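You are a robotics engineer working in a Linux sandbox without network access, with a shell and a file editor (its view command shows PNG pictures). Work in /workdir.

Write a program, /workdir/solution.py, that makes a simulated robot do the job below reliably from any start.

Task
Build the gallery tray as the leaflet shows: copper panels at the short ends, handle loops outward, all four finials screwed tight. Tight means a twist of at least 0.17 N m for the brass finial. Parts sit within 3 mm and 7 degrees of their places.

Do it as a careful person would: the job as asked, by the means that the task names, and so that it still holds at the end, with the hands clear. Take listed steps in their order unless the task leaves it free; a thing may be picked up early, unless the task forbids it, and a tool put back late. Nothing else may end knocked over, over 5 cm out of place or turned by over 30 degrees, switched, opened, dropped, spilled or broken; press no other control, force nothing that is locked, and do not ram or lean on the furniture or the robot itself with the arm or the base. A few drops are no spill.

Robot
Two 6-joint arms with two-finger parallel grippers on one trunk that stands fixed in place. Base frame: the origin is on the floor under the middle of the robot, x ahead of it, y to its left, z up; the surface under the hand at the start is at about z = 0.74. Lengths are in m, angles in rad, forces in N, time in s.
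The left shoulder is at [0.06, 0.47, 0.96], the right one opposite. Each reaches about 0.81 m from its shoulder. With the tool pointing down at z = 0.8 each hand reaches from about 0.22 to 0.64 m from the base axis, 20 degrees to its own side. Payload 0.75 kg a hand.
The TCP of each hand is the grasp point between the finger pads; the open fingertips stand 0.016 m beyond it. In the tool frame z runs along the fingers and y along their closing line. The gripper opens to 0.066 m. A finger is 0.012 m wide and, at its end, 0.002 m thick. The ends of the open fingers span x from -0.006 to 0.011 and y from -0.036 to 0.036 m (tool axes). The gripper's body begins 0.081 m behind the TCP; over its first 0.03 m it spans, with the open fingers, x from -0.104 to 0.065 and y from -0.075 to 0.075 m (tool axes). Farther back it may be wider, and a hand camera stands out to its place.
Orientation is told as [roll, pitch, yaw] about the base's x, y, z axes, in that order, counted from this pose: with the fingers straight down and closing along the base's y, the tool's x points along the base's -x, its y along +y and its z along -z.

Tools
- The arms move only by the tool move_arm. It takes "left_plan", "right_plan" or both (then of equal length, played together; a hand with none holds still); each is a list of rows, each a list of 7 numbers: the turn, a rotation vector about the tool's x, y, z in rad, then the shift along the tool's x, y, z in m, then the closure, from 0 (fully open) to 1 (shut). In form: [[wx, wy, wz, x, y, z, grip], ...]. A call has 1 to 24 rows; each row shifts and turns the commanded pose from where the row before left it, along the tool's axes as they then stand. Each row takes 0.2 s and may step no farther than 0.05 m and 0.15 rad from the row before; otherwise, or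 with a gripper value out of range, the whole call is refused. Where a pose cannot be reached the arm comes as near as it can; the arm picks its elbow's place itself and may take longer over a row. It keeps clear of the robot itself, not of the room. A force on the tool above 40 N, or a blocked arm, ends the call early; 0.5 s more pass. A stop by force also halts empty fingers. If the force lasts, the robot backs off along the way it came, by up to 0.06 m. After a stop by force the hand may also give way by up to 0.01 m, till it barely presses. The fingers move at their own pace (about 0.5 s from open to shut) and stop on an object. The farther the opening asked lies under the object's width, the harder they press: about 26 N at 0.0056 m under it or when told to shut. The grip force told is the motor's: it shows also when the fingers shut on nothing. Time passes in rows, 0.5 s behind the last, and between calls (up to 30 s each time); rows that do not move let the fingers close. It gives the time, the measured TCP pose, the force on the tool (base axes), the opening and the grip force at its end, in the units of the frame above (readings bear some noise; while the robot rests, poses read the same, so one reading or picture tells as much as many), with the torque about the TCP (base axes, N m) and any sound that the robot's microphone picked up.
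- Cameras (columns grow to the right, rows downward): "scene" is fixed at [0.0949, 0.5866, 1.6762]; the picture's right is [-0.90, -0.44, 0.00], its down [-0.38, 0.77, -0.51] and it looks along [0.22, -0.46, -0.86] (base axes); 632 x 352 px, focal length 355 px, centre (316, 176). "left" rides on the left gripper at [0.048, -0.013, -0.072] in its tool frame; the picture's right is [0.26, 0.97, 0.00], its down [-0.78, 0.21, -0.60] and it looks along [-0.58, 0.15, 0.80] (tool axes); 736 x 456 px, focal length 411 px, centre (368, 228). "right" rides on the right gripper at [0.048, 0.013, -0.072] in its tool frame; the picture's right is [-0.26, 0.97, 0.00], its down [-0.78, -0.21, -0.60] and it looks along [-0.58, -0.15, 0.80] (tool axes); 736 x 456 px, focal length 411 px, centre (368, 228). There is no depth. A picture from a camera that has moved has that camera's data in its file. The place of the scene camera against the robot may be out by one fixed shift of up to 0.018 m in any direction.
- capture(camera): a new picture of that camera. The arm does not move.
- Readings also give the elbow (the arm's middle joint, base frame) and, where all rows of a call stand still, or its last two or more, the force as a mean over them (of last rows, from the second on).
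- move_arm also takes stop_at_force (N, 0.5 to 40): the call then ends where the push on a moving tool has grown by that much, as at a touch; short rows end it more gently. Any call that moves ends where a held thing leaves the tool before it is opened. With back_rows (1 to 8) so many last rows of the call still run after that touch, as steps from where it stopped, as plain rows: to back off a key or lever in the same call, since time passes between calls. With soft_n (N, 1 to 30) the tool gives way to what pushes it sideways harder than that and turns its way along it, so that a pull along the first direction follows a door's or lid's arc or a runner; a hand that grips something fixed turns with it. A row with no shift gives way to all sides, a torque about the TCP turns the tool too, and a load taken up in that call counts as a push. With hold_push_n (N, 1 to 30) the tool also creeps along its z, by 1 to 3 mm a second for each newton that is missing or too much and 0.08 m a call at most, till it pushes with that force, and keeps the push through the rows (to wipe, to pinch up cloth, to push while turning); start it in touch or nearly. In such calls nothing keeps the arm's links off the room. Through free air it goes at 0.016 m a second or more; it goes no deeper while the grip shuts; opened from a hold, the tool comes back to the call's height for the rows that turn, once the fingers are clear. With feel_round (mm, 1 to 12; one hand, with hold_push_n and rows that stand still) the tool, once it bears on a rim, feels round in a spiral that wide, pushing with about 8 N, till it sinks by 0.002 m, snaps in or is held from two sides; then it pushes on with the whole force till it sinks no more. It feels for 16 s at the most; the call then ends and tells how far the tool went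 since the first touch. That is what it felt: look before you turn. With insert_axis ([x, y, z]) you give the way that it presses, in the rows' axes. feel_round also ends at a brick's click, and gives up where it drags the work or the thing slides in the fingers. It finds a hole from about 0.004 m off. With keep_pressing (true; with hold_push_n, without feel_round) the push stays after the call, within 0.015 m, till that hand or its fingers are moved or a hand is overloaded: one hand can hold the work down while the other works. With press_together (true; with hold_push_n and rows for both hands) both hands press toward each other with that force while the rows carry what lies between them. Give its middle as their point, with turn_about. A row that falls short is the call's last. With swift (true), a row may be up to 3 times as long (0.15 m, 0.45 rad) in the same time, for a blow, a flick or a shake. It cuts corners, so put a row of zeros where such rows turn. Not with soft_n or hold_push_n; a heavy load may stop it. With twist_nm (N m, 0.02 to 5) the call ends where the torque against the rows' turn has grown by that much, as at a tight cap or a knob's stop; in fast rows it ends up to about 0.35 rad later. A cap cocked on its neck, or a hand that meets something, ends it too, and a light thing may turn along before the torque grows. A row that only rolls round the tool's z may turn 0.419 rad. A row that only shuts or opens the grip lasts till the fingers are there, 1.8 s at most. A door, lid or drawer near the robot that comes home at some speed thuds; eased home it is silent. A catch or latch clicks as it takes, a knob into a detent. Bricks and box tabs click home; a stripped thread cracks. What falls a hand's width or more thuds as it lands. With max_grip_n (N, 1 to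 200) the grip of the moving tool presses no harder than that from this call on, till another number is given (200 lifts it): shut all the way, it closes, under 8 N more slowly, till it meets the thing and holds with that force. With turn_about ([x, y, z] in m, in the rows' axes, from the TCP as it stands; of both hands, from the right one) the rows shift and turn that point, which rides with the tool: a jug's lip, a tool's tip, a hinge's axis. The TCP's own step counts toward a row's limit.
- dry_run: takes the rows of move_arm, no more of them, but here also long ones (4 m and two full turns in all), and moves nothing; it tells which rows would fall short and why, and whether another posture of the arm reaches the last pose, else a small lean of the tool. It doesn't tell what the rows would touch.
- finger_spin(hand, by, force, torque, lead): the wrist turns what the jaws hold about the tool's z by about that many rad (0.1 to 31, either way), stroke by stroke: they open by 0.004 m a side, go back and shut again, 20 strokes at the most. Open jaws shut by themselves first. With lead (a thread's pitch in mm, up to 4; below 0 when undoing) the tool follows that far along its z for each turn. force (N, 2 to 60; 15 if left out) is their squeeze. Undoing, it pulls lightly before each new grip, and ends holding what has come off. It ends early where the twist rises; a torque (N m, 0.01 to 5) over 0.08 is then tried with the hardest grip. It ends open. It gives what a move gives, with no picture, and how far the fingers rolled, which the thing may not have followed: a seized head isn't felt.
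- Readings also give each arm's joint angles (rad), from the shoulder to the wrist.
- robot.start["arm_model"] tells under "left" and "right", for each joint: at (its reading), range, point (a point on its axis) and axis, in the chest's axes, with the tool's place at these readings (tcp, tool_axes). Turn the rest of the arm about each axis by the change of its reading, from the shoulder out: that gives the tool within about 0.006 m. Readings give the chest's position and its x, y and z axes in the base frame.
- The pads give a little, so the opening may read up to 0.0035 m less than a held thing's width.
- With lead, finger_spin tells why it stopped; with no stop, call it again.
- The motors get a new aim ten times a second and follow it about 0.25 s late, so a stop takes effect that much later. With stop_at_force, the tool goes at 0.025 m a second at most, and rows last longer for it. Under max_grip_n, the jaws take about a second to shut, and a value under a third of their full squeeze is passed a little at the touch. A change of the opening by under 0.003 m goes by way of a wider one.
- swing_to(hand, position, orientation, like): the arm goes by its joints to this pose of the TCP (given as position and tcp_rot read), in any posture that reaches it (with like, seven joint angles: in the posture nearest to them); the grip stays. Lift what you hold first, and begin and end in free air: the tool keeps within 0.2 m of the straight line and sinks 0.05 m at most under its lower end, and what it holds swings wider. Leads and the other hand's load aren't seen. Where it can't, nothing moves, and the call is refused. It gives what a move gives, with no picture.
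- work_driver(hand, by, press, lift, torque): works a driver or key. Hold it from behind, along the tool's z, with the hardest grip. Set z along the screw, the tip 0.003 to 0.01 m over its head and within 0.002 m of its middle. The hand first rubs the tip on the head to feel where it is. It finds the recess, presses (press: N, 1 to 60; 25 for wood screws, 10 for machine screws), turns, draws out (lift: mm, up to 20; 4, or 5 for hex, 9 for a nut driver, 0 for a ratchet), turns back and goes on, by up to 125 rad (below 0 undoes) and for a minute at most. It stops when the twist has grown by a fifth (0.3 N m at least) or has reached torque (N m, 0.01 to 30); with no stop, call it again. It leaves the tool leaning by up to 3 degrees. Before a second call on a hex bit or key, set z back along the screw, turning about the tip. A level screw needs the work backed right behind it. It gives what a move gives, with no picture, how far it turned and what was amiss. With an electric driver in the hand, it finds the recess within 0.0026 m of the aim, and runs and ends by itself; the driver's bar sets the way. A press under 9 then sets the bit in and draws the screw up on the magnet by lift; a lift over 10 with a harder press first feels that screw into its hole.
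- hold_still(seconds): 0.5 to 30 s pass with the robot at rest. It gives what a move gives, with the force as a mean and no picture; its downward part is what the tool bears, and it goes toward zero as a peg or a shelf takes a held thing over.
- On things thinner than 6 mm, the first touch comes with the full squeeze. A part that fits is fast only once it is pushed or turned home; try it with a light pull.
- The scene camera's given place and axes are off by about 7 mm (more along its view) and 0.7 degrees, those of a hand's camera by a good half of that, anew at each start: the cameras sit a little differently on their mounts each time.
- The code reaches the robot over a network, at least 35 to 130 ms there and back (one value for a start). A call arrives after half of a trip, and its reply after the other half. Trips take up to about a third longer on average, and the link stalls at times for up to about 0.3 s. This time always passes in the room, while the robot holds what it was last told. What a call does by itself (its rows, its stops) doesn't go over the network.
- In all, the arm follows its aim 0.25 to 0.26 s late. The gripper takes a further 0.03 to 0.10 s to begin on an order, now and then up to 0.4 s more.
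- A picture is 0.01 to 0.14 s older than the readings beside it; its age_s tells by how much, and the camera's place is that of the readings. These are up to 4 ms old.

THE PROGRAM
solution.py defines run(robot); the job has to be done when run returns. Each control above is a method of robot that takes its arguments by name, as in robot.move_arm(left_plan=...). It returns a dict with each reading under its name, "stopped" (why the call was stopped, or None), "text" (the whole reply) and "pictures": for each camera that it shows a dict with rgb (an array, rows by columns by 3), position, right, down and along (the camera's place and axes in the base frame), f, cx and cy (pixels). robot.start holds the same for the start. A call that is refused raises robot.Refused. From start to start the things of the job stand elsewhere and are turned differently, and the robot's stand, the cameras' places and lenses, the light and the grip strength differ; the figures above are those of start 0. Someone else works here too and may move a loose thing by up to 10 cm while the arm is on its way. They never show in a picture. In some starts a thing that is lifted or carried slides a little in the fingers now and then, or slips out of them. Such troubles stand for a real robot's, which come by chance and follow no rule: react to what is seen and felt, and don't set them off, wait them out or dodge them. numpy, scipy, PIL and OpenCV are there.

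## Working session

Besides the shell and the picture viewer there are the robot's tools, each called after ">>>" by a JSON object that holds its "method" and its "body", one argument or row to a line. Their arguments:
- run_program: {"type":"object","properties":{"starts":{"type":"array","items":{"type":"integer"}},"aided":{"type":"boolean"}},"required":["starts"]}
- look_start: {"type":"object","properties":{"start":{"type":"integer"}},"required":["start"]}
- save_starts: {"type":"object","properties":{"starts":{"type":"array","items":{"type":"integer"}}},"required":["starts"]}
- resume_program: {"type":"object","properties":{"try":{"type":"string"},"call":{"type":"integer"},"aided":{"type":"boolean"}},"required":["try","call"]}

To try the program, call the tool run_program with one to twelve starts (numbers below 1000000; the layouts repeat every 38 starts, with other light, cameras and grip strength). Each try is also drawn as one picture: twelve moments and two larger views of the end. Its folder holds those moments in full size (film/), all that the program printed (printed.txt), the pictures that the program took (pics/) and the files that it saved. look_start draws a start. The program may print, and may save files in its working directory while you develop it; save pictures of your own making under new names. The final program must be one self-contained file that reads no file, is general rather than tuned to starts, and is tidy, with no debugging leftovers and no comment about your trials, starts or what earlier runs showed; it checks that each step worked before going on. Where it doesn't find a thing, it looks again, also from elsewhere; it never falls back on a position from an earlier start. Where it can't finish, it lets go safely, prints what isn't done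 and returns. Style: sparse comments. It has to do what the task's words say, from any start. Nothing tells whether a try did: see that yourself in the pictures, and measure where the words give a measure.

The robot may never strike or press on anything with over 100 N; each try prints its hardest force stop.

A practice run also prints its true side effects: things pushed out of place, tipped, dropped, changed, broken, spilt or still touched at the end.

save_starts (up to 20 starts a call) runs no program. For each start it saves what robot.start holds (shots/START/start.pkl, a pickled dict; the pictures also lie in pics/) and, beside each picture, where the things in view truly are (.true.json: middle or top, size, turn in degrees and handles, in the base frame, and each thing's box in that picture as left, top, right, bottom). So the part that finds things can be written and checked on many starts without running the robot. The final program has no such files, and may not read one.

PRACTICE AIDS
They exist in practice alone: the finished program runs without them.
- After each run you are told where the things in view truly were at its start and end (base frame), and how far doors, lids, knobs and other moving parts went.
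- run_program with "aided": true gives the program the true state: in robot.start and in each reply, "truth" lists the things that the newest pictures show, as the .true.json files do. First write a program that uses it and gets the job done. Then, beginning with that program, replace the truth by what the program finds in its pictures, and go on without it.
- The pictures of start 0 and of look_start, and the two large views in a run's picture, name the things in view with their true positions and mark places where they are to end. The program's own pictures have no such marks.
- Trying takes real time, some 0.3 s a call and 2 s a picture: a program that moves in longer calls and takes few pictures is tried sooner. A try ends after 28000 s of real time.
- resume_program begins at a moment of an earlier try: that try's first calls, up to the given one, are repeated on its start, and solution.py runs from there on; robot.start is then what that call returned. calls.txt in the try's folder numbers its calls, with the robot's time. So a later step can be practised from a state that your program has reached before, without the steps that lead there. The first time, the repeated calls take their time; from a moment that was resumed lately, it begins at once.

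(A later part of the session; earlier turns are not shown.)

```bash
cd /workdir; cat src/30_vision.py src/40_calib.py
```

```text
# ---------------------------------------------------------------- pictures

RANDOM = np.random.default_rng(0)


def camera_pose(data):
    U, _, V = np.linalg.svd(np.c_[data["right"], data["down"], data["along"]])
    return pose(U @ V, data["position"])


def in_boxes(points, boxes):
    """The points in the frame of each box, and the boxes' half sizes."""
    poses, halves = (np.array(column) for column in zip(*boxes))
    return (points - poses[:, None, :3, 3]) @ poses[:, :3, :3], halves[:, None]


class View:
    """What an arm's camera has before it at the joint readings q."""

    def __init__(self, arm, q):
        self.arm, self.q, self.gap = arm, q, arm.gap
        self.f, self.centre, self.size = arm.lens
        self.place()

    def place(self):
        self.tcp = self.arm.true_pose(self.q)
        self.camera = self.tcp @ self.arm.eye
        self.to_camera = inv(self.camera)

    def project(self, P):
        return P[..., :2] / np.maximum(P[..., 2:], 0.005) * self.f + self.centre

    def pixels(self, points):
        return self.project(apply(self.to_camera, points))

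    def at(self, image, uv):
        u, v = (np.clip(uv[..., i] + 0.5, 0, self.size[i] - 1).astype(int) for i in (0, 1))
        return image[v, u]

    def rays(self, uv):
        return np.c_[(uv - self.centre) / self.f, np.ones(len(uv))] @ self.camera[:3, :3].T

    @cached_property
    def clear(self):
        """Where the fingers leave the view free."""
        mask = np.pad(np.ones(self.size[::-1] - 2, np.uint8), 1)
        for side, piece in itertools.product((1, -1), FINGER):
            uv = self.pixels(apply(self.tcp, (piece + Y * self.gap / 2) * [1, side, 1]))
            cv2.fillConvexPoly(mask, cv2.convexHull(uv.astype(np.int32)), 0)
        return cv2.erode(mask, np.ones((7, 7), np.uint8)) > 0

    def shows(self, points):
        return self.at(self.clear, self.pixels(points))

    def hidden(self, points, boxes):
        if not boxes:
            return np.zeros(len(points), bool)
        local, half = in_boxes(np.vstack([points, self.camera[:3, 3]]), boxes)
        ray = local[:, -1:] - local[:, :-1] + 1e-9
        ray /= norm(ray, axis=2, keepdims=True)
        middle, span = -local[:, :-1] / ray, (half - 0.0003) / np.abs(ray)
        enter, leave = (middle - span).max(2), (middle + span).min(2)
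        return ((enter > 0) & (enter < leave)).any(0)


class Picture(View):
    def __init__(self, data, arm):
        super().__init__(arm, arm.q)
        self.rgb = np.asarray(data["rgb"])
        self.soft = cv2.GaussianBlur(self.rgb.astype(np.float32), (0, 0), 0.7)
        self.fields = {}

    @cached_property
    def colours(self):
        light = np.log(self.soft + 6)
        red, blue = (light[..., i] - light[..., 1] for i in (0, 2))
        grey = (np.abs(red) < 0.13) & (np.abs(blue + 0.06) < 0.19)
        glare = self.soft[..., :2].min(2) > 235
        copper = (blue < -0.25) & (red + 0.3 * blue > 0.12)
        return {"steel": grey & (self.soft[..., 1] > 45),
                "paper": grey & (self.soft[..., 1] > 120),
                "wood": (red > 0.06) & (red + 1.2 * blue > 0) & (blue > -0.3),
                "brass": (blue < -0.4) & (red > -0.2) & ~copper | glare,
                "copper": copper}

    @cached_property
    def thin_edges(self):
        """Strength and doubled direction of each colour step, as a complex number."""
        gx, gy = (cv2.Sobel(self.soft, -1, i, 1 - i) for i in (1, 0))
        doubled = ((gx + 1j * gy) ** 2).sum(2)
        thin = cv2.Canny(gx.astype(np.int16), gy.astype(np.int16), 14, 24, L2gradient=True) > 0
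        return (doubled / (np.abs(doubled) + 50 ** 2) * (thin & self.clear)).astype(np.complex64)

    def field(self, blur):
        if blur not in self.fields:
            both = np.dstack([self.thin_edges.real, self.thin_edges.imag])
            both = cv2.GaussianBlur(both, (0, 0), blur) * blur * 2.5
            self.fields[blur] = both / np.maximum(1, np.hypot(both[..., :1], both[..., 1:])) ** 0.7
        return self.fields[blur]

    def from_above(self, image, frame, half, cell):
        """The image laid on the frame's xy plane; rows run along y and columns along x."""
        K = np.array([[self.f, 0, self.centre[0]], [0, self.f, self.centre[1]], [0, 0, 1]])
        cells = np.array([[cell, 0, -half[0]], [0, cell, -half[1]], [0, 0, 1]])
        H = K @ (self.to_camera @ frame)[:3, [0, 1, 3]] @ cells
        w, h = (int(round(2 * v / cell)) + 1 for v in half)
        out = cv2.warpPerspective(image, H, (w, h), flags=cv2.INTER_LINEAR | cv2.WARP_INVERSE_MAP)
        out[H[2, 0] * np.arange(w) + H[2, 1] * np.arange(h)[:, None] + H[2, 2] < 0.02] = 0
        return out


# ---------------------------------------------------------------- fitting shapes to pictures

def facing(pic, T, edges, boxes=()):
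    """The edge samples that the camera could see on a shape at T, with rods moved out to their outlines."""
    view = apply(inv(T), pic.camera[:3, 3]) - edges[:, :3]
    aside = np.cross(edges[:, 3:6], view)
    edges = np.c_[edges[:, :3] + aside / norm(aside, axis=1)[:, None] * edges[:, 12:13], edges[:, 3:]]
    edges = edges[((edges[:, 6:9] * view).sum(1) > 0) | ((edges[:, 9:12] * view).sum(1) > 0)]
    return edges[~pic.hidden(apply(T, edges[:, :3]), boxes)]


def nearest_edge(pic, uv, normal, radius, lines):
    """Signed pixels from each sample to the nearest bright line or colour step across it."""
    offsets = np.arange(-radius - 3, radius + 4)
    across = uv[:, None] + normal[:, None] * offsets[:, None]
    along = (normal[:, ::-1] * [1, -1])[:, None]
    P = sum(cv2.remap(pic.soft, (across + k * along).astype(np.float32), None, cv2.INTER_LINEAR,
                      borderMode=cv2.BORDER_REPLICATE) for k in (-1, 0, 1)) / 3
    grey, lines = P.min(2), lines[:, None] > 0
    s = np.where(lines, grey[:, 2:-2] - (grey[:, :-4] + grey[:, 4:]) / 2, norm(P[:, 3:-1] - P[:, 1:-3], axis=2))
    strong = np.where(lines, grey[:, 3:-3] - np.maximum(grey[:, :-6], grey[:, 6:]) > 12,
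                      s[:, 1:-1] > np.maximum(9, 0.25 * s.max(1, keepdims=True)))
    peak = strong & (s[:, 1:-1] >= s[:, :-2]) & (s[:, 1:-1] > s[:, 2:])
    d = offsets[3:-3] + (s[:, 2:] - s[:, :-2]) / 2 / np.maximum(2 * s[:, 1:-1] - s[:, 2:] - s[:, :-2], 1e-6)
    d = np.where(peak, d, 1e3)
    return d[np.arange(len(d)), np.abs(d).argmin(1)]


def edge_misses(pic, T, edges, radius, frame):
    """Pixel misses of the samples in view, and their rates under a twist of the shape about the frame."""
    C, F = pic.to_camera @ T, pic.to_camera @ frame
    edges = edges[pic.shows(apply(T, edges[:, :3]))]
    if not len(edges):
        return np.zeros(0), np.zeros((0, 6))
    P = apply(C, edges[:, :3])
    uv = pic.project(P)
    along = pic.project(P + 1e-4 * edges[:, 3:6] @ C[:3, :3].T) - uv
    normal = along[:, ::-1] * [1, -1] / (norm(along, axis=1)[:, None] + 1e-12)
    rate = np.c_[normal, -(normal * P[:, :2]).sum(1) / P[:, 2]] * pic.f / P[:, 2:] @ F[:3, :3]
    d = nearest_edge(pic, uv, normal, int(np.ceil(radius)), edges[:, 13])
    return d, np.c_[np.cross(apply(inv(F), P), rate), rate]


class Fit:
    """Least squares fit of edges from the pose T on; the spread bounds the twist about the frame."""

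    def __init__(self, pic, T, edges, frame, spread, radii=(3, 2, 1.5, 1.5), x=np.zeros(6)):
        rest = inv(frame) @ T
        for radius in radii:
            now = frame @ twist(x)
            d, J = edge_misses(pic, now @ rest, edges, radius, now)
            w = np.clip(1 - (d / radius) ** 2, 0, 1) ** 2
            self.information = J.T @ (J * w[:, None]) + np.diag(1 / spread ** 2)
            x = untwist(twist(x) @ twist(np.linalg.solve(self.information, J.T @ (w * d) - x / spread ** 2)))
        self.x, self.pose = x, frame @ twist(x) @ rest
        self.doubt = np.sqrt(np.diag(inv(self.information)))
        self.count = int((np.abs(d) < 0.8).sum())
        self.match = self.count / (len(d) + 3)
        self.seen = len(d) / max(1, len(edges))


def edge_scores(pic, poses, edges, blur):
    """How well the picture's edges bear out each of many poses."""
    C = (pic.to_camera @ poses).astype(np.float32)
    edges = edges.astype(np.float32)
    turn = C[:, :3, :3].transpose(0, 2, 1)
    P, along = edges[:, :3] @ turn + C[:, None, :3, 3], edges[:, 3:6] @ turn
    eye = -(C[:, None, :3, 3] @ C[:, :3, :3])[:, 0]
    front = np.any([eye @ n.T > (n * edges[:, :3]).sum(1) for n in (edges[:, 6:9], edges[:, 9:12])], axis=0)
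    du, dv = (along[..., i] * P[..., 2] - P[..., i] * along[..., 2] for i in (0, 1))
    uv = pic.project(P)
    found = pic.at(pic.field(blur), uv)
    agree = (found[..., 0] * (dv * dv - du * du) - 2 * found[..., 1] * du * dv) / (du * du + dv * dv + 1e-12)
    return (np.where(pic.at(pic.clear, uv), agree, 0.25) * front).sum(1) / (front.sum(1) + 1)


def colour_scores(pic, poses, shape, marks):
    """The share of the marks in view that show the shape's colour, for each of many poses."""
    C = pic.to_camera @ poses
    uv = pic.project(marks @ C[:, :3, :3].transpose(0, 2, 1) + C[:, None, :3, 3])
    clear = pic.at(pic.clear, uv)
    return (pic.at(pic.colours[shape.colour], uv) & clear).sum(1) / (clear.sum(1) + 0.7)


def search(pic, T, edges, frame, spread, blurs=(3, 3, 1.5, 1.5), count=300):
    """The twist about the frame that lays the edges best, by a narrowing random search."""
    edges, best = edges[RANDOM.permutation(len(edges))[:160]], np.zeros((1, 6))
    for i, blur in enumerate(blurs):
        x = np.vstack([best, best[np.arange(count) % len(best)] + RANDOM.normal(size=(count, 6)) * spread * 0.42 ** i])
        twists = np.tile(np.eye(4), (len(x), 1, 1))
        twists[:, :3, :3], twists[:, :3, 3] = Rotation.from_rotvec(x[:, :3]).as_matrix(), x[:, 3:]
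        scores = edge_scores(pic, frame @ twists @ (inv(frame) @ T), edges, blur) - 0.004 * ((x / spread) ** 2).sum(1)
        best = x[np.argsort(-scores)[:5]]
    return best[0]


def refit(pic, T, edges, frame, spread):
    """A fit from T itself, unless a search round it finds a clearly better one."""
    edges = edges[pic.shows(apply(T, edges[:, :3]))]
    near = Fit(pic, T, edges, frame, spread)
    if len(edges) < 15:
        return near
    far = Fit(pic, T, edges, frame, spread, x=search(pic, T, edges, frame, spread))
    return far if far.count > 1.08 * near.count + 2 else near


def level_frame(shape, T):
    """An upright frame in the middle of a part, with x along its length."""
    axis = T[:3, np.argmax(shape.half * norm(T[:2, :3], axis=0))]
    return flat(*apply(T, shape.middle), np.arctan2(axis[1], axis[0]))


def locate(pic, shape, T, boxes, play=0.004, lengthwise=1):
    """Fits a resting part near T; None where the picture does not show it there."""
    frame, boxes = level_frame(shape, T), list(boxes)
    turn = 1e-5 if shape is FINIAL and T[2, 2] > 0.9 else min(0.4, play / shape.half.max())
    spread = np.array([1e-5, 1e-5, turn, play * lengthwise, play, 1e-6])
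    edges = facing(pic, T, shape.edges, boxes + shape.solid(T))
    if len(edges) < 15:
        return None
    starts = T, frame @ twist(search(pic, T, edges, frame, spread)) @ inv(frame) @ T
    spread[5] = 0.0005
    near, far = (Fit(pic, S, facing(pic, S, shape.edges, boxes + shape.solid(S)), level_frame(shape, S), spread)
                 for S in starts)
    fit = far if far.count > 1.04 * near.count + 2 else near
    marks = shape.marks_at(T)
    marks = marks[~pic.hidden(apply(fit.pose, marks), boxes)]
    fit.colour = colour_scores(pic, fit.pose[None], shape, marks)[0]
    return fit if fit.match > 0.5 and fit.colour > 0.6 and fit.count > 20 else None


def colour_guesses(pic, shape, rest, count=12000):
    """Random poses of a resting part that put one of its marks on a pixel of its colour."""
    mask = cv2.morphologyEx((pic.colours[shape.colour] & pic.clear).astype(np.uint8), cv2.MORPH_OPEN, np.ones((2, 2)))
    _, labels, stats, _ = cv2.connectedComponentsWithStats(mask)
    v, u = np.nonzero(mask)
    area, rays = stats[labels[v, u], 4], pic.rays(np.c_[u, v])
    depth = (rest[2, 3] - pic.camera[2, 3]) / np.minimum(rays[:, 2], -1e-3)
    weight = (area > 12) * (area * (depth / pic.f) ** 2 < 8 * shape.half.max() ** 2) * (depth < 0.5) / np.sqrt(area)
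    if not weight.any():
        return np.zeros((0, 4, 4))
    rays = rays[RANDOM.choice(len(rays), count, p=weight / weight.sum())]
    poses = np.tile(np.eye(4), (count, 1, 1))
    poses[:, :3, :3] = Rotation.from_rotvec(RANDOM.uniform(0, 2 * PI, (count, 1)) * Z).as_matrix()
    poses = poses @ rest
    marks = (poses[:, :3, :3] @ RANDOM.choice(shape.marks_at(rest), count)[..., None])[..., 0] + poses[:, :3, 3]
    poses[:, :3, 3] += pic.camera[:3, 3] + rays * (marks[:, 2:] - pic.camera[2, 3]) / rays[:, 2:] - marks
    return poses


def detect(pic, shape, rest, boxes, allowed):
    """All parts of a shape that rest, as in the pose rest, where allowed(middles) lets them."""
    poses = colour_guesses(pic, shape, rest, 4000 if shape.half.max() < 0.03 else 30000)
    poses = poses[allowed(poses[:, :3] @ np.r_[shape.middle, 1])]
    scores = colour_scores(pic, poses, shape, shape.marks_at(rest))
    order = np.argsort(-scores)[:min(1500, (scores > 0.6).sum())]
    sharp = shape.edges[shape.edges[:, 12] == 0]
    scores = scores[order] + edge_scores(pic, poses[order], sharp[RANDOM.permutation(len(sharp))[:120]], 3)
    poses, found = poses[order][np.argsort(-scores)][:(scores > 0.9).sum()], []
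    for _ in range(12):
        if not len(poses):
            break
        fit = locate(pic, shape, poses[0], boxes, 0.003, 1 + shape.half.max() / 0.04)
        middles = poses[:, :3] @ np.r_[shape.middle, 1]
        keep = norm(middles - middles[0], axis=1) > 0.008
        if fit and not any(overlap(shape, fit.pose, other.pose) for other in found):
            found.append(fit)
            keep &= (np.abs(apply(inv(fit.pose), middles) - shape.middle) > 1.5 * shape.half + 0.008).any(1)
        poses = poses[keep]
    return found


def overlap(shape, A, B):
    return (np.abs(apply(inv(A) @ B, shape.middle) - shape.middle) < 1.2 * shape.half + 0.008).all()


# ---------------------------------------------------------------- self-calibration on the tray's inlay

def tray_guesses(pic, count=3):
    grey = pic.rgb.min(2)
    ground = cv2.morphologyEx(grey, cv2.MORPH_OPEN, np.ones((7, 7), np.uint8))
    paper = cv2.dilate(ground, np.ones((25, 25), np.uint8)) > 150
    lines = ((grey.astype(int) - ground > 35) & (ground < 90) & ~paper).astype(np.float32)
    cell, half, middle = 0.002, np.array([0.3, 0.4]), np.array([0.43, 0])
    seen = pic.from_above(cv2.blur(lines, (3, 3)), shift(*middle, TABLE + FLOOR), half, cell)
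    seen = cv2.GaussianBlur(seen, (0, 0), 2)
    found = []
    for yaw in np.arange(0, PI, 6 * DEG):
        stamp = np.zeros((125, 125), np.float32)
        at = np.round(apply(flat(0, 0, 0, yaw), TRAY.inlay[:, :3])[:, :2] / cell).astype(int) + 62
        stamp[at[:, 1], at[:, 0]] = 1 + (np.abs(TRAY.inlay[:, 3:5]).max(1) > 0.9999)
        _, score, _, where = cv2.minMaxLoc(cv2.filter2D(seen, -1, stamp, borderType=cv2.BORDER_CONSTANT))
        found.append((score, flat(*(middle - half + np.array(where) * cell), TABLE + FLOOR, yaw)))
    return [T for _, T in sorted(found, key=lambda f: -f[0])[:count]]


def find_inlay(pic, guess=None):
    """A fit of the bare tray that is free in all six ways, or None."""
    def starts():
        if guess is not None:
            yield guess, (3,)
            yield guess, (16, 10, 6, 4)
        aside = (0, 0), (0.012, 0), (-0.012, 0), (0, 0.01), (0, -0.01)
        for step, farther, T in itertools.product(aside, (0, 0.07, -0.07, 0.14, -0.14), tray_guesses(pic)):
            yield shift(*farther * (T - pic.camera)[:3, 3]) @ T @ shift(*step), (16, 12, 9, 6, 4)

    best, free = None, np.array([0.2] * 3 + [0.05] * 3)
    for T, radii in starts():
        T = Fit(pic, T, TRAY.border, T, free, radii).pose
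        fit = Fit(pic, T, TRAY.inlay, T, free)
        if fit.count > (best.count if best else 230) and fit.match > 0.6:
            best = fit
            if fit.match > 0.8:
                break
    return best


class Calibration:
    """Joint offsets, feet and camera mounts of both arms, from views of the tray."""

    SPREAD = np.array([0.03, 0.012, 0.025, 0.06, 0.05, 0.07] + [0.007, 0.007, 1e-5] + [0.004] * 3
                      + [0.0045] * 3 + [0.005] * 3)
    NOISE = np.diag([0.0007] * 3 + [0.0002] * 3) ** 2

    def __init__(self, arms):
        self.arms, self.views = arms, []
        self.x = np.zeros(36)
        self.cost = 0.0

    def tray(self, x=None, place=-1):
        px, py, yaw = (self.x if x is None else x)[36:].reshape(-1, 3)[place]
        return flat(px, py, TABLE + FLOOR, yaw)

    def solve(self, views, x):
        prior = 1 / np.r_[self.SPREAD, self.SPREAD, np.full(len(x) - 36, 100.0)] ** 2
        for _ in range(4):
            H, g, cost = np.diag(prior), -prior * x, prior @ x ** 2
            for arm, q, T, weight, place in views:
                own = np.arange(18) + 18 * self.arms.index(arm)

                def miss(y):
                    arm.calibrate(y[own])
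                    return untwist(inv(arm.true_pose(q) @ arm.eye @ T) @ self.tray(y, place))

                r, J = miss(x), np.zeros((6, len(x)))
                for i in [*own, *range(36 + 3 * place, 39 + 3 * place)]:
                    J[:, i] = (miss(x + 1e-5 * (np.arange(len(x)) == i)) - r) / 1e-5
                H += J.T @ weight @ J
                g -= J.T @ weight @ r
                cost += r @ weight @ r
            step = np.linalg.solve(H, g)
            x, cost = x + step, cost - step @ g
            if np.abs(step).max() < 0.002:
                break
        return x, cost

    def add(self, pic):
        found = find_inlay(pic, self.tray() if self.views else None)
        if found is None:
            return False
        half_turn = flat(0, 0, 0, PI * (found.pose[1, 0] < 0))
        seen, count = found.pose @ half_turn, len(self.views)
        turn = np.kron(np.eye(2), half_turn[:3, :3])
        weight = inv(0.1 * turn @ inv(found.information) @ turn + self.NOISE)
        options = [self.x] * bool(self.views) + [np.r_[self.x, seen[:2, 3], yaw_of(seen)]]
        for x in options:  # the second option: the tray has been moved
            views = self.views + [(pic.arm, pic.q, pic.to_camera @ seen, weight, (len(x) - 39) // 3)]
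            x, cost = self.solve(views, x)
            if cost < self.cost + 50:
                self.views, self.x, self.cost = views, x, cost
                break
        for i, arm in enumerate(self.arms):
            arm.calibrate(self.x[18 * i:18 * i + 18])
        return len(self.views) > count


def view_pose(arm, target, distance, yaw, tilt, roll=0, row=170):
    """A tool pose whose camera sees the target between the open fingers, at that picture row."""
    T = tool((0, 0, 0), yaw, tilt, roll)
    ray = np.array([0, (row - 228) / 411, 1])
    T[:3, 3] = target - apply(T @ arm.eye, distance * ray / norm(ray))
    return T


def calibration_poses(arm, centre):
    """Views of the tray over a wide range of the wrist's joints."""
    heading = np.arctan2(*(centre - arm.shoulder)[1::-1])
    options = []
    for yaw, tilt, roll, distance in itertools.product(range(-160, 161, 20), range(-35, 36, 10), range(-30, 31, 15),
                                                       (0.23, 0.28)):
        T = view_pose(arm, centre, distance, heading + yaw * DEG, tilt * DEG, roll * DEG)
        if T[2, 3] > TABLE + 0.125 and T[0, 3] < centre[0] + 0.06 and arm.reaches(T, 0.01):
            options.append((arm.motors(T), tilt, T))
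    wanted = [(0, 0.8, 0), (0.4, 1.5, 0.6), (-0.4, 1.0, 1.3), (0.3, 1.1, 2.2), (-0.3, 1.6, 0.3), (0.4, 0.9, -0.5),
              (-0.3, 1.4, -1.3), (0, 1.0, -2.2)]
    return [min(options, key=lambda o: norm((o[0][3:] - w) * [1, 1, 1.5]) + 0.012 * max(0, -o[1]))[2] for w in wanted]
```

```bash
cd /workdir; cat src/45_scene.py src/50_plan.py src/60_job.py
```

```text
# ---------------------------------------------------------------- what stands where

def slot(x, y, z, yaw=0):
    return flat(x * MM, y * MM, z * MM, yaw * DEG)


# The places in the tray's frame, in the leaflet's order.
SLOTS = {POST: [slot(x, y, 0) for x, y in STUDS],
         BRASS: [slot(x, y, 0) for x in (-62.5, 62.5) for y in (-62.5, 62.5)],
         COPPER: [slot(x, 0, 0, 90) for x in (-125, 125)],
         RAIL: [slot(0, y, 40) for y in (-62.5, 62.5)],
         HANDLE: [slot(125 * s, 0, 40, -90 * s) for s in (1, -1)],
         FINIAL: [slot(x, y, 53) for x, y in STUDS if x]}
PANELS = BRASS, COPPER
IN_RACK = shift(z=TABLE + 0.012)
LYING = pose(rot_x(PI / 2), (0, 0, 0.0015))
RESTS = {POST: [shift(), pose(rot_y(PI / 2), (0, 0, 0.01))], BRASS: [LYING], COPPER: [LYING], RAIL: [shift()],
         HANDLE: [shift()], FINIAL: [shift(), pose(rot_y(PI / 2), (0, 0, 0.012))]}
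PLATFORM = [box(300, 700, 0, 836, -120), box(100, 100, 0, 870, 65, 470), box(100, 100, 0, 870, 65, -470)]


def leaflet_box(T, width=210):
    return T @ pose(rot_y(30 * DEG)) @ shift(0.1, 0, 0.1), np.array([100, width, 200]) * MM


def find_leaflet(pics, tray):
    """The middle of the leaflet's lower edge: behind it the pictures show paper, before it none."""
    cell, half, middle = 0.005, np.array([0.2, 0.55]), tray[:2, 3] + [0.3, 0]
    paper, seen = (sum(pic.from_above((pic.clear & (pic.colours["paper"] | all_)).astype(np.float32),
                                      shift(*middle, TABLE), half, cell) for pic in pics) for all_ in (False, True))
    share = (paper - 0.4 * seen) / (seen + 0.3)
    cells, found = grid(range(-260, 261, 5), range(-260, 261, 5), [0])[:, [1, 0, 2]], []
    for yaw in np.arange(-40, 41, 2) * DEG:
        x, y, _ = (cells @ rot_z(yaw)).T.reshape(3, 105, 105)
        stamp = (np.abs(x) < 0.025) * (np.abs(y) < 0.245) * np.where((x > 0) & (np.abs(y) < 0.21), 1.0, -1.0)
        _, score, _, where = cv2.minMaxLoc(cv2.filter2D(share, -1, stamp, borderType=cv2.BORDER_CONSTANT))
        found.append((score / np.abs(stamp).sum(), flat(*(middle - half + np.array(where) * cell), TABLE, yaw)))
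    score, T = max(found, key=lambda f: f[0])
    return T if score > 0.17 else None


def clearance(points, radii, boxes):
    """The smallest gap between some balls and some boxes, up to 3 cm."""
    if not boxes:
        return 0.03
    middle = (points.max(0) + points.min(0)) / 2
    local, half = in_boxes(middle[None], boxes)
    near = norm(np.maximum(np.abs(local) - half, 0), axis=2)[:, 0] < (norm(points - middle, axis=1) + radii).max() + 0.03
    if not near.any():
        return 0.03
    local, half = in_boxes(points, list(itertools.compress(boxes, near)))
    return min(0.03, (norm(np.maximum(np.abs(local) - half, 0), axis=2) - radii).min())


def support(pics, shape, T):
    """How well all pictures agree that a part stands at T."""
    edges, marks, score, weight = shape.edges[shape.edges[:, 12] == 0], shape.marks_at(T), 0, 0.3
    for pic in pics:
        seen = pic.shows(apply(T, marks)).mean() ** 2 * min(1, 0.3 / apart(pic.camera, T)) ** 2
        if seen > 0.1:
            colour = colour_scores(pic, T[None], shape, marks)[0]
            score += seen * colour * (colour + edge_scores(pic, T[None], edges, 1.5)[0])
            weight += seen
    return score / weight


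class Part:
    def __init__(self, shape, T):
        self.shape, self.pose, self.slot = shape, T, None

    @property
    def middle(self):
        return apply(self.pose, self.shape.middle)


class Scene:
    def __init__(self, tray):
        self.tray, self.parts, self.rack = tray, [], []
        self.footing = apply(tray, TRAY.corners)
        self.leaflet = leaflet_box(shift(tray[0, 3] + 0.18, 0, TABLE), 700)

    def boxes(self, *without):
        parts = [b for part in self.parts if part not in without for b in part.shape.solid(part.pose)]
        return [self.leaflet] + self.rack + parts + (TRAY not in without) * TRAY.solid(self.tray)

    def loose(self, shape):
        return [part for part in self.parts if part.shape is shape and part.slot is None]

    def missing(self, shape):
        return len(SLOTS[shape]) - sum(part.shape is shape for part in self.parts)

    def open_slots(self, shape):
        return [S for S in SLOTS[shape] if not any(part.slot is S for part in self.parts)]

    def over_tray(self, points):
        return (np.abs(apply(inv(self.tray), points)[..., :2]) < TRAY.half[:2]).all(-1)

    def on_table(self, points):
        """Whether the points lie among the places where things have stood."""
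        hull = cv2.convexHull((self.footing[:, :2] / MM).astype(np.float32))
        return all(cv2.pointPolygonTest(hull, (p[:2] / MM).tolist(), True) > -10 for p in points)

    def riders(self):
        return [part for part in self.parts if self.over_tray(part.middle)]

    def move_tray(self, T):
        for part in self.riders():
            part.pose = T @ inv(self.tray) @ part.pose
        self.tray = T

    def gather(self, pics, sightings):
        """Adds the missing parts from sightings (shape, fit), the best borne out first."""
        rated = [(support(pics, shape, fit.pose) + fit.match * fit.seen / 2, shape, fit.pose) for shape, fit in sightings]
        for score, shape, T in sorted(rated, key=lambda r: -r[0]):
            inside = apply(T, np.vstack([shape.marks, shape.edges[::4, :3]]))
            if score > 0.7 and self.missing(shape) and clearance(inside, 0, self.boxes(TRAY)[len(self.rack) + 1:]) > 0.001:
                self.parts.append(Part(shape, T))
                self.footing = np.vstack([self.footing, apply(T, shape.corners)])
                self.parts[-1].score = score  # DEV

    def sight(self, pic, shape, rest):
        def allowed(middles):
            return (self.over_tray(middles) == on_tray) & ~pic.hidden(middles, [self.leaflet])

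        on_tray = abs(shape.heights(rest)[0] - TABLE - FLOOR - 0.001 * (shape is FINIAL)) < 0.0015
        return [(shape, fit) for fit in detect(pic, shape, rest, self.boxes(), allowed)]

    def find_rack(self):
        panels = [part.pose for part in self.parts if part.shape in PANELS]
        if panels:
            T = panels[0]
            x, y, _ = apply(inv(T), [P[:3, 3] for P in panels]).T / MM
            self.rack = [(T @ B, half) for B, half in [box(36, np.ptp(y) / 2 + 20, -12, 10, x.mean(), y.mean())]]


# ---------------------------------------------------------------- planning

TRAVEL_HEIGHT = TABLE + 0.105
DETOUR = 3.0


@cache
def hand_balls(gap, side):
    """Balls that fill the hand, in the tool frame: centres and radii."""
    finger = [(x, 15.5, z, 12) for x in (-2, 12) for z in (-38, -52, -66)]
    for u, v in itertools.product(np.linspace(0, 1, 10) ** 1.3, np.linspace(0, 1, 5)):
        tip, root = np.array([8 - 9.5 * v, 1, 15.7, 1.1]), np.array([8 - 33 * v, 11.5 + 3 * v, -29 - 11 * v, 9.5])
        finger.append(tip + u * (root - tip))
    body = [(x, y, -87, 16) for x in (-26, -10, 6) for y in np.linspace(-62, 62, 7)]
    body += [(x, 0, -118, 27) for x in (-95, -65, -35)] + [(0, 0, z, 45) for z in (-140, -190)]
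    body += [(53, -15 * side, -80, 12), (40, -15 * side, -100, 12)]
    balls = np.vstack([(np.array(finger) + [0, gap / 2 / MM, 0, 0]) * [1, s, 1, 1] for s in (1, -1)] + [body]) * MM
    return balls[:, :3], balls[:, 3]


class Grip:
    """The ways to hold a shape across its y: the fingertips end at the height tip. It enters its place at entry."""

    def __init__(self, width, spare, tip, offsets, tilts, entry, play):
        self.width, self.opening, self.entry, self.play = width * MM, (width + 2 * spare) * MM, entry * MM, play * MM
        self.balls = {side: [np.concatenate(column) for column in zip(hand_balls(self.opening, side),
                                                                      hand_balls(self.width, side))] for side in (1, -1)}
        self.poses, self.tilts, self.costs = [], [], []
        for x, tilt in itertools.product(offsets, tilts):
            c, s = np.cos(tilt * DEG), abs(np.sin(tilt * DEG))
            self.poses.append(tool(np.array([x, 0, tip + 5.25 * s + 4 * c]) * MM, 0, tilt * DEG)
                              @ shift(-0.00325 * min(1, 3 * s), 0, -0.0125))
            self.tilts.append(tilt)
            self.costs.append((tilt / 35) ** 2 + (x / 40) ** 2)


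PANEL_GRIP = Grip(3, 9, 19, (-30, -15, 0, 15, 30), (-20, -10, 0, 10, 20, 30, 40), 40, 0.5)
GRIPS = {POST: Grip(20, 8, 20, [0], (-45, -30, -20, -10, 0, 10, 20, 30, 38, 45), 65, 0.9),
         BRASS: PANEL_GRIP, COPPER: PANEL_GRIP,
         RAIL: Grip(22, 7, 1.5, range(-120, 121, 20), (-20, 0, 15, 30, 45), 25, 0.9),
         HANDLE: Grip(24, 6, 4, (-15, 0, 15), (-20, -10, 0, 10, 20, 30, 40), 16, 0.7),
         FINIAL: Grip(24, 7, 3.5, [0], (-45, -30, -15, 0, 15, 30, 45, 55), 12, 0.6)}
TABLE_TOP = box(1000, 1000, 0, TABLE / MM - 3)


def hover(T, drop):
    """The pose over T at which a thing that hangs down by drop passes over everything."""
    return shift(z=max(0.02, TRAVEL_HEIGHT + drop - T[2, 3])) @ T


def pose_cost(arm, T, balls, boxes):
    """How awkward a pose of the hand is; infinite if it is out of reach or too close to something."""
    if not arm.reaches(T):
        return np.inf
    (centres, radii), q = balls, arm.motors(T)
    room = clearance(apply(T, centres), radii, boxes)
    own = clearance(apply(forward(arm.shoulder, q), centres), radii, PLATFORM)
    if min(room, own, clearance(apply(T, centres), radii - 0.01, PLATFORM), clearance(apply(T, centres), radii, [TABLE_TOP])) < 0.002:
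        return np.inf
    cramped = sum(max(0, 1 - gap / 0.01) ** 2 for gap in (room, own))
    return 3 * cramped + max(0, (arm.stretch(T) - 0.55) / 0.03) ** 2 + 0.3 * q[3] ** 2 + (q[5] / 3) ** 4 + 0.05 / q[4] ** 2


def grip_costs(arms, shape, T, boxes, upright=False):
    """The cost of each arm, grip and like pose for a part at T."""
    grip = GRIPS[shape]
    costs = np.full((len(arms), len(grip.poses), len(shape.alike)), np.inf)
    low = shape.heights(T)[0]
    for (j, G), (k, S) in itertools.product(enumerate(grip.poses), enumerate(shape.alike)):
        H = T @ S @ G
        if H[2, 2] < -0.55 and abs(H[2, 1]) < 0.3 and not (upright and grip.tilts[j]):
            for i, arm in enumerate(arms):
                if arm.reaches(hover(H, H[2, 3] - low)):
                    costs[i, j, k] = grip.costs[j] / 2 + pose_cost(arm, H, grip.balls[arm.side], boxes)
    return costs


class Move:
    """The best way to carry a part, given the costs of taking it and of setting it down at the pose to."""

    def __init__(self, arms, part, take, give, to, slot=None):
        total = take.min(2) + give.min(2)
        i, j = np.unravel_index(total.argmin(), total.shape)
        self.cost, self.arm, self.part, self.slot = total[i, j], arms[i], part, slot
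        self.grasp = GRIPS[part.shape].poses[j]
        self.turn, self.to = part.shape.alike[take[i, j].argmin()], to @ part.shape.alike[give[i, j].argmin()]


def free_cost(arm, T, boxes):
    centres, radii = hand_balls(OPEN, arm.side)
    return pose_cost(arm, T, (centres, radii + 0.01), boxes) if arm.reaches(T, 0.005) else np.inf


def view_of(arms, point, boxes, distance=0.28, near=None, turns=(0, 30, -30, 60, -60, 90, -90)):
    """An arm and a pose, turned like near if given, from which its camera looks down on a point; or None."""
    options = []
    for arm, turn, tilt, farther in itertools.product(arms, turns, range(-20, 41, 10), (0, 0.06)):
        heading = np.arctan2(*(point - arm.shoulder)[1::-1]) if near is None else yaw_of(near) + PI
        T = view_pose(arm, point, distance + farther, heading + turn * DEG, tilt * DEG, row=130)
        if T[2, 3] > TRAVEL_HEIGHT + 0.02:
            options.append((abs(tilt) / 10 + abs(turn) / 40 + 20 * farther + free_cost(arm, T, boxes), arm, T))
    cost, arm, T = min(options, key=lambda o: o[0], default=(np.inf, None, None))
    return (arm, T) if cost < np.inf else None


# ---------------------------------------------------------------- getting about and looking

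def parked(arm):
    return tool((0.32, 0.48 * arm.side, 0.95))


class Workplace:
    def __init__(self, robot):
        self.robot = robot
        self.arms = [Arm(robot, "left"), Arm(robot, "right")]
        self.scene = None
        self.busy = None

    def rise(self, arm):
        """Straight up till the hand and its load are over everything, drawing in where the reach ends."""
        T = arm.true_pose(arm.goal)
        low = arm.part.shape.heights(T @ arm.hold)[0] if arm.part else T[2, 3] - 0.02
        if low < TRAVEL_HEIGHT - 0.005:
            top = hover(T, T[2, 3] - low)
            while arm.stretch(top) > REACH:
                top = shift(*0.01 * (arm.shoulder - top[:3, 3])[:2]) @ top
            arm.follow(arm.line(blend(T, top, 0.4), 0.01) + arm.line(top, 0.02, blend(T, top, 0.4)))
        if not arm.in_step:
            arm.get_in_step()

    def travel(self, arm, T):
        if self.busy not in (None, arm):
            self.travel(self.busy, parked(self.busy))
        self.busy = arm
        self.rise(arm)
        A = arm.true_pose(arm.goal)
        centres, radii = hand_balls(OPEN, arm.side)
        if arm.part:
            load = apply(arm.hold, arm.part.shape.corners)
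            centres, radii = np.vstack([centres, load]), np.r_[radii, np.zeros(len(load))]
        boxes = PLATFORM + (self.scene.boxes(arm.part) if self.scene else [])
        middle, ways = arm.true_pose((arm.motors(A) + arm.motors(T)) / 2), [arm.arc(A, T)]
        for inward, up in itertools.product((0, 0.15, 0.3), (0.03, 0.08)):
            via = shift(*inward * (arm.shoulder - middle[:3, 3])[:2], max(A[2, 3], T[2, 3]) - middle[2, 3] + up) @ middle
            if arm.reaches(via):
                ways.append(arm.arc(A, via) + arm.arc(via, T))
        arm.follow(max(ways, key=lambda way: min(0.015, *[clearance(apply(P, centres), radii, boxes) for P in way])
                       - 1e-4 * len(way)))

    def look_at(self, point, arms=None, **options):
        view = view_of(arms or self.arms, np.array(point), self.scene.boxes(), **options)
        if view:
            arm, T = view
            self.rise(arm)
            arm.spread(0 if arm.part else OPEN)
            self.travel(arm, T)
            return arm.look()

    def calibrate(self):
        for arm in self.arms:
            arm.get_in_step(parked(arm))
        calibration, pics = Calibration(self.arms), []
        for arm in self.arms:
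            for dx, dy in (0, 0), (0.04, -0.08), (0.04, 0.08), (-0.05, -0.08), (-0.05, 0.08), (0, -0.16), (0, 0.16):
                centre = calibration.tray()[:3, 3] if calibration.views else np.array([0.42, 0, TABLE])
                self.travel(arm, view_pose(arm, centre + [dx, dy, 0], 0.33, -arm.side * 70 * DEG, 20 * DEG, row=140))
                if calibration.add(arm.look()):
                    break
            else:
                raise Failed("the tray was not found")
            for T in calibration_poses(arm, calibration.tray()[:3, 3]):
                self.travel(arm, T)
                pics.append(arm.look())
                calibration.add(pics[-1])
        log('calibrated', len(calibration.views), calibration.cost, calibration.x[36:] * 1e3, calibration.x[:6] * 1e3, calibration.x[18:24] * 1e3)
        for pic in pics:
            pic.place()
        self.scene = Scene(calibration.tray())
        self.calx = calibration.x  # DEV
        return pics

    def sweep(self, points):
        """Pictures that together show the table round all these points."""
        pics, square = [], grid((-55, 55), (-55, 55), [0])
        for point in points:
            if not any(norm(pic.camera[:3, 3] - point) < 0.36 and pic.shows(point + square).all()
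                       for pic in pics):
                pic = self.look_at(point)
                if pic:
                    pics.append(pic)
                    yield pic

    def table_points(self):
        rows = [grid((-170, -50, 70, 190)[::1 - 2 * (i % 2)], [y], [10]) for i, y in enumerate(range(-480, 481, 120))]
        return np.vstack(rows) + self.scene.tray[:3, 3]

    def survey(self):
        pics = self.calibrate()
        scene = self.scene
        pics += filter(None, [self.look_at(scene.tray[:3, 3] + [0.22, y, 0], self.arms[1:], distance=0.4) for y in (0.1, -0.1)])
        leaflet = find_leaflet(pics, scene.tray)
        if leaflet is not None:
            scene.leaflet = leaflet_box(leaflet)
        close = list(self.sweep(p for p in self.table_points() if not scene.over_tray(p)))
        scene.gather(pics + close, [s for pic in close for shape in SLOTS
                                    for s in scene.sight(pic, shape, IN_RACK if shape in PANELS else shift(z=TABLE))])
        scene.find_rack()
        log('leaflet', None if leaflet is None else (leaflet[:2, 3] * 1e3, yaw_of(leaflet) / DEG), len(close), {s.name: scene.missing(s) for s in SLOTS})
        pickle.dump(dict(tray=scene.tray, leaflet=scene.leaflet, rack=scene.rack, x=self.calx, parts=[(p.shape.name, p.pose, p.score) for p in scene.parts]), open('scene.pkl', 'wb'))  # DEV
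```

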